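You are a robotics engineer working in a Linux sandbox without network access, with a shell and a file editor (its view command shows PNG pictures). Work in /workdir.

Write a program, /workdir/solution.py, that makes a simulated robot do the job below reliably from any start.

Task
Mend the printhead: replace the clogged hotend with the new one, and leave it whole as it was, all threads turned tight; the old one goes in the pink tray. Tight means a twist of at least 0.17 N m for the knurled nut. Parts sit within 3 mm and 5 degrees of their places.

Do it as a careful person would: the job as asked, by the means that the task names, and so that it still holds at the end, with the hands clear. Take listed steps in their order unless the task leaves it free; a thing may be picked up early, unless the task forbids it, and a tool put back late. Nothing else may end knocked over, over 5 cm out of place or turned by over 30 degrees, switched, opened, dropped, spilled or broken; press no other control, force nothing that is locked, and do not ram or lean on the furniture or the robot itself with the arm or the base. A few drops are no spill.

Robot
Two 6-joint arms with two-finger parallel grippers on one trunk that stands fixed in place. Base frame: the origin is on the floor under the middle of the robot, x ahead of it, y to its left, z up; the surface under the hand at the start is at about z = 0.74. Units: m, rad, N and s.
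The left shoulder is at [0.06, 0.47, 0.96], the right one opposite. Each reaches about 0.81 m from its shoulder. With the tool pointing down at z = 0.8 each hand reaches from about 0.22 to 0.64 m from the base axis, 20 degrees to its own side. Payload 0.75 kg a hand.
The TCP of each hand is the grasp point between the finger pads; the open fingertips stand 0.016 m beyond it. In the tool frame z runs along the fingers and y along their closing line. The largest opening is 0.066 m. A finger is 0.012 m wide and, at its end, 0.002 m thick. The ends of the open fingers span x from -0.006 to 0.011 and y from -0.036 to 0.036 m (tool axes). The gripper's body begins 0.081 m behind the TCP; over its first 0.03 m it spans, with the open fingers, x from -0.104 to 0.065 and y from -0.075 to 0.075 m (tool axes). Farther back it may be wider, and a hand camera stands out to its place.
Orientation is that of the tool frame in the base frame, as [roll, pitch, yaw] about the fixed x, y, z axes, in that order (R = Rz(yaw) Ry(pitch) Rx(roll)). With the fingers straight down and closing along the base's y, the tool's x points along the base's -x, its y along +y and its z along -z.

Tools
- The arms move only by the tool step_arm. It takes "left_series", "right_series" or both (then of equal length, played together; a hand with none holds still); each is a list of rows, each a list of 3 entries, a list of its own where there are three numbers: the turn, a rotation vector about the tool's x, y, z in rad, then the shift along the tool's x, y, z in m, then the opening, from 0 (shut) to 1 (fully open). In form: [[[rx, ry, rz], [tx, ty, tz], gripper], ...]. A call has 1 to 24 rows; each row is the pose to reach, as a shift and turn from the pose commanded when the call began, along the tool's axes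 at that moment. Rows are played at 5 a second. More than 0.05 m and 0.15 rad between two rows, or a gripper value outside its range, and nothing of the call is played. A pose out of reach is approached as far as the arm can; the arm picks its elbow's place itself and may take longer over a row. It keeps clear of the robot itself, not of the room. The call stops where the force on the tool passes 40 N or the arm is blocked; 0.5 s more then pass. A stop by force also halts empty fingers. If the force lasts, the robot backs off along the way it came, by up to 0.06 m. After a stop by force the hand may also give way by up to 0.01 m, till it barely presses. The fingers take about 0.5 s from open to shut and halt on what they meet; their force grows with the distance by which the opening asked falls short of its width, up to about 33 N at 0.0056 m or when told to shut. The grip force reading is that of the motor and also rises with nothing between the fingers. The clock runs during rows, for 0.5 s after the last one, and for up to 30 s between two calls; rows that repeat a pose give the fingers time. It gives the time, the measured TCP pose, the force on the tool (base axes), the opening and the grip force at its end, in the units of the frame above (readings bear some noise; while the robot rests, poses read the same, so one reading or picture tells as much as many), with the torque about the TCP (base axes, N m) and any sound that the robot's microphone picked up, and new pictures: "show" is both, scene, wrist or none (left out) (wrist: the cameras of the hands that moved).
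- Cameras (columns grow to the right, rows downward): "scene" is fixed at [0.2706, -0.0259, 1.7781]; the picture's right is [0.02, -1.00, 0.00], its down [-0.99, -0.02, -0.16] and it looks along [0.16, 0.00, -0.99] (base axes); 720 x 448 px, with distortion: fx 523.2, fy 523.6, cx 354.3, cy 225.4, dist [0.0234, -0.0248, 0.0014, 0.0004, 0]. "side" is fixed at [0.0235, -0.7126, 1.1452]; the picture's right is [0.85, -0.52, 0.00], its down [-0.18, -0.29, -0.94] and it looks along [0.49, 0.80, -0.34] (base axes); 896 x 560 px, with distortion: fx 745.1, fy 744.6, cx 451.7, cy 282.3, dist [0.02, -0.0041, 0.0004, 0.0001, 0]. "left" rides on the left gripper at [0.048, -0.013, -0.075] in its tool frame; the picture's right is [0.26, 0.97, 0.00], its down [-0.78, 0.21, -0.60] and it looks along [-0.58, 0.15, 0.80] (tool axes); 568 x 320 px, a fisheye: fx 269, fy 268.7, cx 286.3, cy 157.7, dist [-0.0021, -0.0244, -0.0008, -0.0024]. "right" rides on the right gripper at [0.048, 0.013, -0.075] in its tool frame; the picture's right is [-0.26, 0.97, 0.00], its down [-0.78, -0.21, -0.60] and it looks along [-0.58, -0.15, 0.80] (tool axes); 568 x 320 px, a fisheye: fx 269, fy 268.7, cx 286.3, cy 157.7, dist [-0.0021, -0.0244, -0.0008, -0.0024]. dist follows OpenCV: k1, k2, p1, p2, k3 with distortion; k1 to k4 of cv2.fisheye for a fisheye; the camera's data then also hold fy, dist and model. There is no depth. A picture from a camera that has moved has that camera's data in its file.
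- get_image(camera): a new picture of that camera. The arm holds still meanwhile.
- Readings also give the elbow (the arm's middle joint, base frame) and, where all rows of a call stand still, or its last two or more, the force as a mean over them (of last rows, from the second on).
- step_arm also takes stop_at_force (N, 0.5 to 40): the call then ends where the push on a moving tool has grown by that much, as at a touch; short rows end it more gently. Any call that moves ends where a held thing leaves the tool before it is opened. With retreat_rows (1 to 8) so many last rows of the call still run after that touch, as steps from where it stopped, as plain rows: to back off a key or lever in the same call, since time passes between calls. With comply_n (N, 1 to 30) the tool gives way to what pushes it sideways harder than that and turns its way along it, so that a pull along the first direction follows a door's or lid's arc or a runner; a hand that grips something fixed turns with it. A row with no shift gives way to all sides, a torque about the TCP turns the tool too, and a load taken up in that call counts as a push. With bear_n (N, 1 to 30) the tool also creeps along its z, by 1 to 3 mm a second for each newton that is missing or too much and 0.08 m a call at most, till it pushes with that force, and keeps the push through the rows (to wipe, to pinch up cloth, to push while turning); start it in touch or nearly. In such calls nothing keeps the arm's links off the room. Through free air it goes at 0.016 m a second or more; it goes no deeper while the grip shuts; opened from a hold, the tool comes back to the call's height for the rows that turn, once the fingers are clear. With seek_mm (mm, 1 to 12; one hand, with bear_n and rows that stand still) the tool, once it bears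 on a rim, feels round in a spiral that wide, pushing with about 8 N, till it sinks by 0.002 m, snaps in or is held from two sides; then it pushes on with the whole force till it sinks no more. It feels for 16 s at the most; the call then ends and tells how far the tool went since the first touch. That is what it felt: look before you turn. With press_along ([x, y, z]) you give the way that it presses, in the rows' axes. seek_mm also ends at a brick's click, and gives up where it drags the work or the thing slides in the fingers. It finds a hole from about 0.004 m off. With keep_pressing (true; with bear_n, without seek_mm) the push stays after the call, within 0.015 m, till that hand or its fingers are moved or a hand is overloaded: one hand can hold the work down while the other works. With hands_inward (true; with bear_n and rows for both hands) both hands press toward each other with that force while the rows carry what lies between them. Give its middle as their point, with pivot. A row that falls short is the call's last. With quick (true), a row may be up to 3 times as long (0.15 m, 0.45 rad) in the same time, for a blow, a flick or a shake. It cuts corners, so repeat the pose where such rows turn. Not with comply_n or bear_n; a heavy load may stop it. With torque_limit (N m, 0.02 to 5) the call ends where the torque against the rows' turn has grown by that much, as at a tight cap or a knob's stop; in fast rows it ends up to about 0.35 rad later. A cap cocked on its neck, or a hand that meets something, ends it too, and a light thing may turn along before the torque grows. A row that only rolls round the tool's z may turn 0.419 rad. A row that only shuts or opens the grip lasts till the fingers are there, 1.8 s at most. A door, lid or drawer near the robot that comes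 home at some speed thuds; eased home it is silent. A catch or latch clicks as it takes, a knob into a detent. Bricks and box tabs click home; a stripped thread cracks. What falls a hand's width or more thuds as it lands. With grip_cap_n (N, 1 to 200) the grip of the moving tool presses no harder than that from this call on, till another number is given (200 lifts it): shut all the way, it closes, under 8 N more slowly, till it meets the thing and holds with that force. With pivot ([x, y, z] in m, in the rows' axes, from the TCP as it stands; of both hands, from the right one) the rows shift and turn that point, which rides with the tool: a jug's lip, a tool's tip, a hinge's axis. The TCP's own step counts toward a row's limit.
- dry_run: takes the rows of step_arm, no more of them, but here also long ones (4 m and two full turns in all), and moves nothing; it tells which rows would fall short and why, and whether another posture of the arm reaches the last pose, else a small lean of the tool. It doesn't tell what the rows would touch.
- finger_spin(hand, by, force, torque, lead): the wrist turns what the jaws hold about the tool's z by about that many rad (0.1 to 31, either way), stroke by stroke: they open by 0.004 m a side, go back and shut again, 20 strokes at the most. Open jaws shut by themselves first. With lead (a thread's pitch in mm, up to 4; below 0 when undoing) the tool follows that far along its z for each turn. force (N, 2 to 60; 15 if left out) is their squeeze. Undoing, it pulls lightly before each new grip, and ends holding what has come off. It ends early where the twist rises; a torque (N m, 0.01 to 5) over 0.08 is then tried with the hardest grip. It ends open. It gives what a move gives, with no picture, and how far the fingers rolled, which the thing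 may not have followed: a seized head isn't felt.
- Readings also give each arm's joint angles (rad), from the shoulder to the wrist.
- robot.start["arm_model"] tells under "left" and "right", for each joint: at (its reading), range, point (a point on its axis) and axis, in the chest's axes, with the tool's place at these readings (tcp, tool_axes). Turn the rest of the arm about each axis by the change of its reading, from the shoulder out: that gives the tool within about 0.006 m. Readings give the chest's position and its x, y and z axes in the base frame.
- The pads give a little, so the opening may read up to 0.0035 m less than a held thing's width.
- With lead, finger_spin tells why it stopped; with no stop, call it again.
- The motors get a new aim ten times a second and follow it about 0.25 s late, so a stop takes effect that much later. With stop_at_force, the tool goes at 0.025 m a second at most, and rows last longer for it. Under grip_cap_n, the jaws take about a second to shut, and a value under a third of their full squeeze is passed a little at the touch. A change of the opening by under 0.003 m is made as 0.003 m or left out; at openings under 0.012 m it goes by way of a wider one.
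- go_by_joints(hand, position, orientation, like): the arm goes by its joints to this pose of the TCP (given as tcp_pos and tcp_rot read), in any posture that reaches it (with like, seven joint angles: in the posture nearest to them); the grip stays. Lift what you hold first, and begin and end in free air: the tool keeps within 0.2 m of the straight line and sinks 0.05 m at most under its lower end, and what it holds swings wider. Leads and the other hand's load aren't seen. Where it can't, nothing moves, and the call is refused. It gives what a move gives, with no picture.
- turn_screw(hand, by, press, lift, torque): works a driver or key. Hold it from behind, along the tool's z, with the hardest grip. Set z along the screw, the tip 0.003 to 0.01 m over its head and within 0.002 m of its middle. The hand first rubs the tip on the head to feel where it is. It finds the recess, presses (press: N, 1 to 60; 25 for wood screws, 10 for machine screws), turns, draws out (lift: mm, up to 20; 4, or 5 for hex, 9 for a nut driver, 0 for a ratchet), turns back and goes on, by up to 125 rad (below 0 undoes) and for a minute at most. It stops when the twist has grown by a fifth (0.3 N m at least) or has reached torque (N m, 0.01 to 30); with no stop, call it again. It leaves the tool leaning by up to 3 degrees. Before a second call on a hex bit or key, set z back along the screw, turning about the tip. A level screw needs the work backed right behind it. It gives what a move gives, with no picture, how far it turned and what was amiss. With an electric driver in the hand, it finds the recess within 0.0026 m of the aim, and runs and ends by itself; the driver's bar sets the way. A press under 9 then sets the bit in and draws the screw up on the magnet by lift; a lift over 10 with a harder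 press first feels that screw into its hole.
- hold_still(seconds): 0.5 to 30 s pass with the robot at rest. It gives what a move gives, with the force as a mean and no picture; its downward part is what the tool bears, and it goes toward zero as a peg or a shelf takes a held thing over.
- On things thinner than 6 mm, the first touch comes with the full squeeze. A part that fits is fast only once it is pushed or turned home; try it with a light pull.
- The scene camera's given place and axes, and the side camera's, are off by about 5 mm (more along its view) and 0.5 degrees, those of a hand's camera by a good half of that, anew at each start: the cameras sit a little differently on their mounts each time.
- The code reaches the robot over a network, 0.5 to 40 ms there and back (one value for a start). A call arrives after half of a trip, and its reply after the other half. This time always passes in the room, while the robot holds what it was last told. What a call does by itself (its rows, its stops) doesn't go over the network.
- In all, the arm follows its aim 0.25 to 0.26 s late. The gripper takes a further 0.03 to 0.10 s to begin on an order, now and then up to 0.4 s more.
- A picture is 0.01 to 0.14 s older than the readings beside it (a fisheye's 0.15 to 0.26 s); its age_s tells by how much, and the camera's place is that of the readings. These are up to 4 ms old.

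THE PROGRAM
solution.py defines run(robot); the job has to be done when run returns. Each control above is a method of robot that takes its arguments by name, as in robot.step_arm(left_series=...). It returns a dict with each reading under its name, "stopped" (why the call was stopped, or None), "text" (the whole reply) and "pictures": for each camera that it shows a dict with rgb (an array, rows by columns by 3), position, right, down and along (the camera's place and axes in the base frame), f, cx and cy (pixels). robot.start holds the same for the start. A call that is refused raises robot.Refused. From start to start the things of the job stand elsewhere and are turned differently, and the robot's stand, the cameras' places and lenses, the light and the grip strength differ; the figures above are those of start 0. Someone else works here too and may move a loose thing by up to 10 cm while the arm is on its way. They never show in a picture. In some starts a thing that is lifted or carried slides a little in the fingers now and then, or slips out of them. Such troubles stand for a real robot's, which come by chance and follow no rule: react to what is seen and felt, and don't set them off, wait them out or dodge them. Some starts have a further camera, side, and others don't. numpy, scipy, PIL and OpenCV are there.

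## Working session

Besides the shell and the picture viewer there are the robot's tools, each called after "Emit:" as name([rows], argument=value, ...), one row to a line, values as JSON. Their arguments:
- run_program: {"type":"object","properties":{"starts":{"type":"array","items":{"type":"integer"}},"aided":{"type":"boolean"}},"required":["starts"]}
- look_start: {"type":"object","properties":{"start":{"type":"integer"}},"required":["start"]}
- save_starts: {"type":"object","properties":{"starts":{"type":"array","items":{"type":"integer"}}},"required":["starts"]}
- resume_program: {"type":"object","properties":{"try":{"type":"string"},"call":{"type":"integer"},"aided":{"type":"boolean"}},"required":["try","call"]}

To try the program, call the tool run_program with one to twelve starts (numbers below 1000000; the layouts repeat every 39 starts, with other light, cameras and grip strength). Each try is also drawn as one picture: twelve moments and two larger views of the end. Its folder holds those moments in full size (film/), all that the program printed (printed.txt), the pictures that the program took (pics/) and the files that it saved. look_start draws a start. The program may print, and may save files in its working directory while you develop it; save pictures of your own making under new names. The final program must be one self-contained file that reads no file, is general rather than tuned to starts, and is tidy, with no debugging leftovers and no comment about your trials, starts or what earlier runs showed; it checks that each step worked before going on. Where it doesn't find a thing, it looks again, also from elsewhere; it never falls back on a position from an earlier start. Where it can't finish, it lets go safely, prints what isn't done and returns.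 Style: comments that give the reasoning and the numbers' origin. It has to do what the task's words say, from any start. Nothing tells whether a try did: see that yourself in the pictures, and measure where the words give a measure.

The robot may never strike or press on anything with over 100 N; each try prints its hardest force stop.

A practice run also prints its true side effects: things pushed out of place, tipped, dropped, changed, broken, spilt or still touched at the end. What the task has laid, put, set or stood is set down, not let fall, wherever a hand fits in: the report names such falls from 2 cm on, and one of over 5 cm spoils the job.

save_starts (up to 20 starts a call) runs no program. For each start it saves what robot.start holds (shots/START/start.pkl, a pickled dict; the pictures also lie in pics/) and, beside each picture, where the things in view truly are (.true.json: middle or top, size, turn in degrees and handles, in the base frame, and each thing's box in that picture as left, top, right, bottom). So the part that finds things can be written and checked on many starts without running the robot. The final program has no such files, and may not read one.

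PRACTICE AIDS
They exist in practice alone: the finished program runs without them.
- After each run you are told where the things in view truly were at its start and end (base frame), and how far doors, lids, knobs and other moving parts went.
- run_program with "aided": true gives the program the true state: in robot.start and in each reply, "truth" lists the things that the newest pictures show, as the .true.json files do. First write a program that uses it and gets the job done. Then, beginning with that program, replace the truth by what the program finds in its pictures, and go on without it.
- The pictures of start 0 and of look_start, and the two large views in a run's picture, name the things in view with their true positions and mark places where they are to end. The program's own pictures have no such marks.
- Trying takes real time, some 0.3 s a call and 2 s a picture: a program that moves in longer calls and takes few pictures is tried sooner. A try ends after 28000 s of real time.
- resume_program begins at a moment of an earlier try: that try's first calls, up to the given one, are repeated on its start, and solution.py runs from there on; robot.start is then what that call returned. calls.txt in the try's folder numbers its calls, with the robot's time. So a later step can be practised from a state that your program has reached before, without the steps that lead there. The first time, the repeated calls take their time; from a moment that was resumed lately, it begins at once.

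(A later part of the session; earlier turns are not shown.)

View /workdir/v/slip.png

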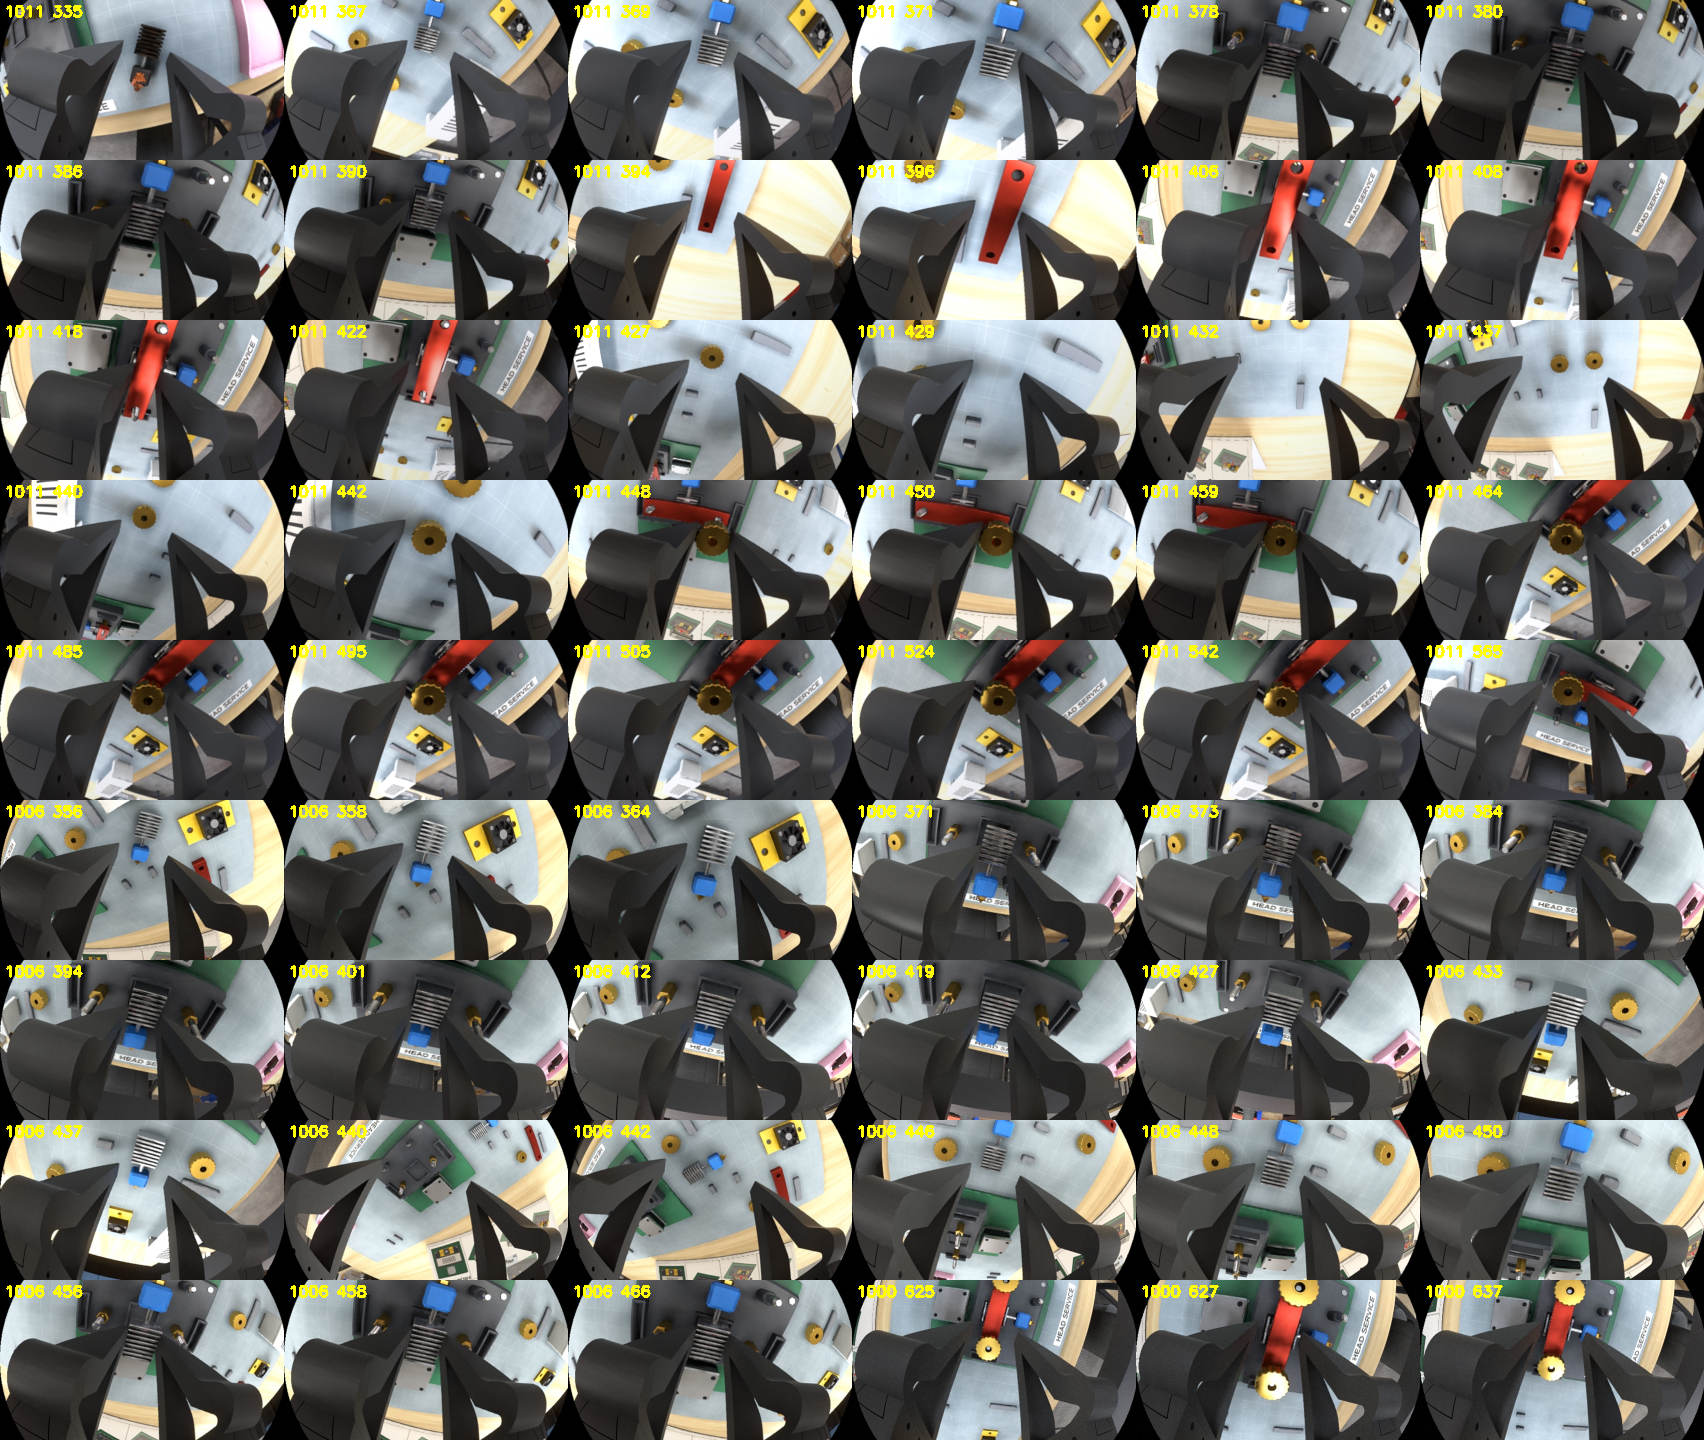

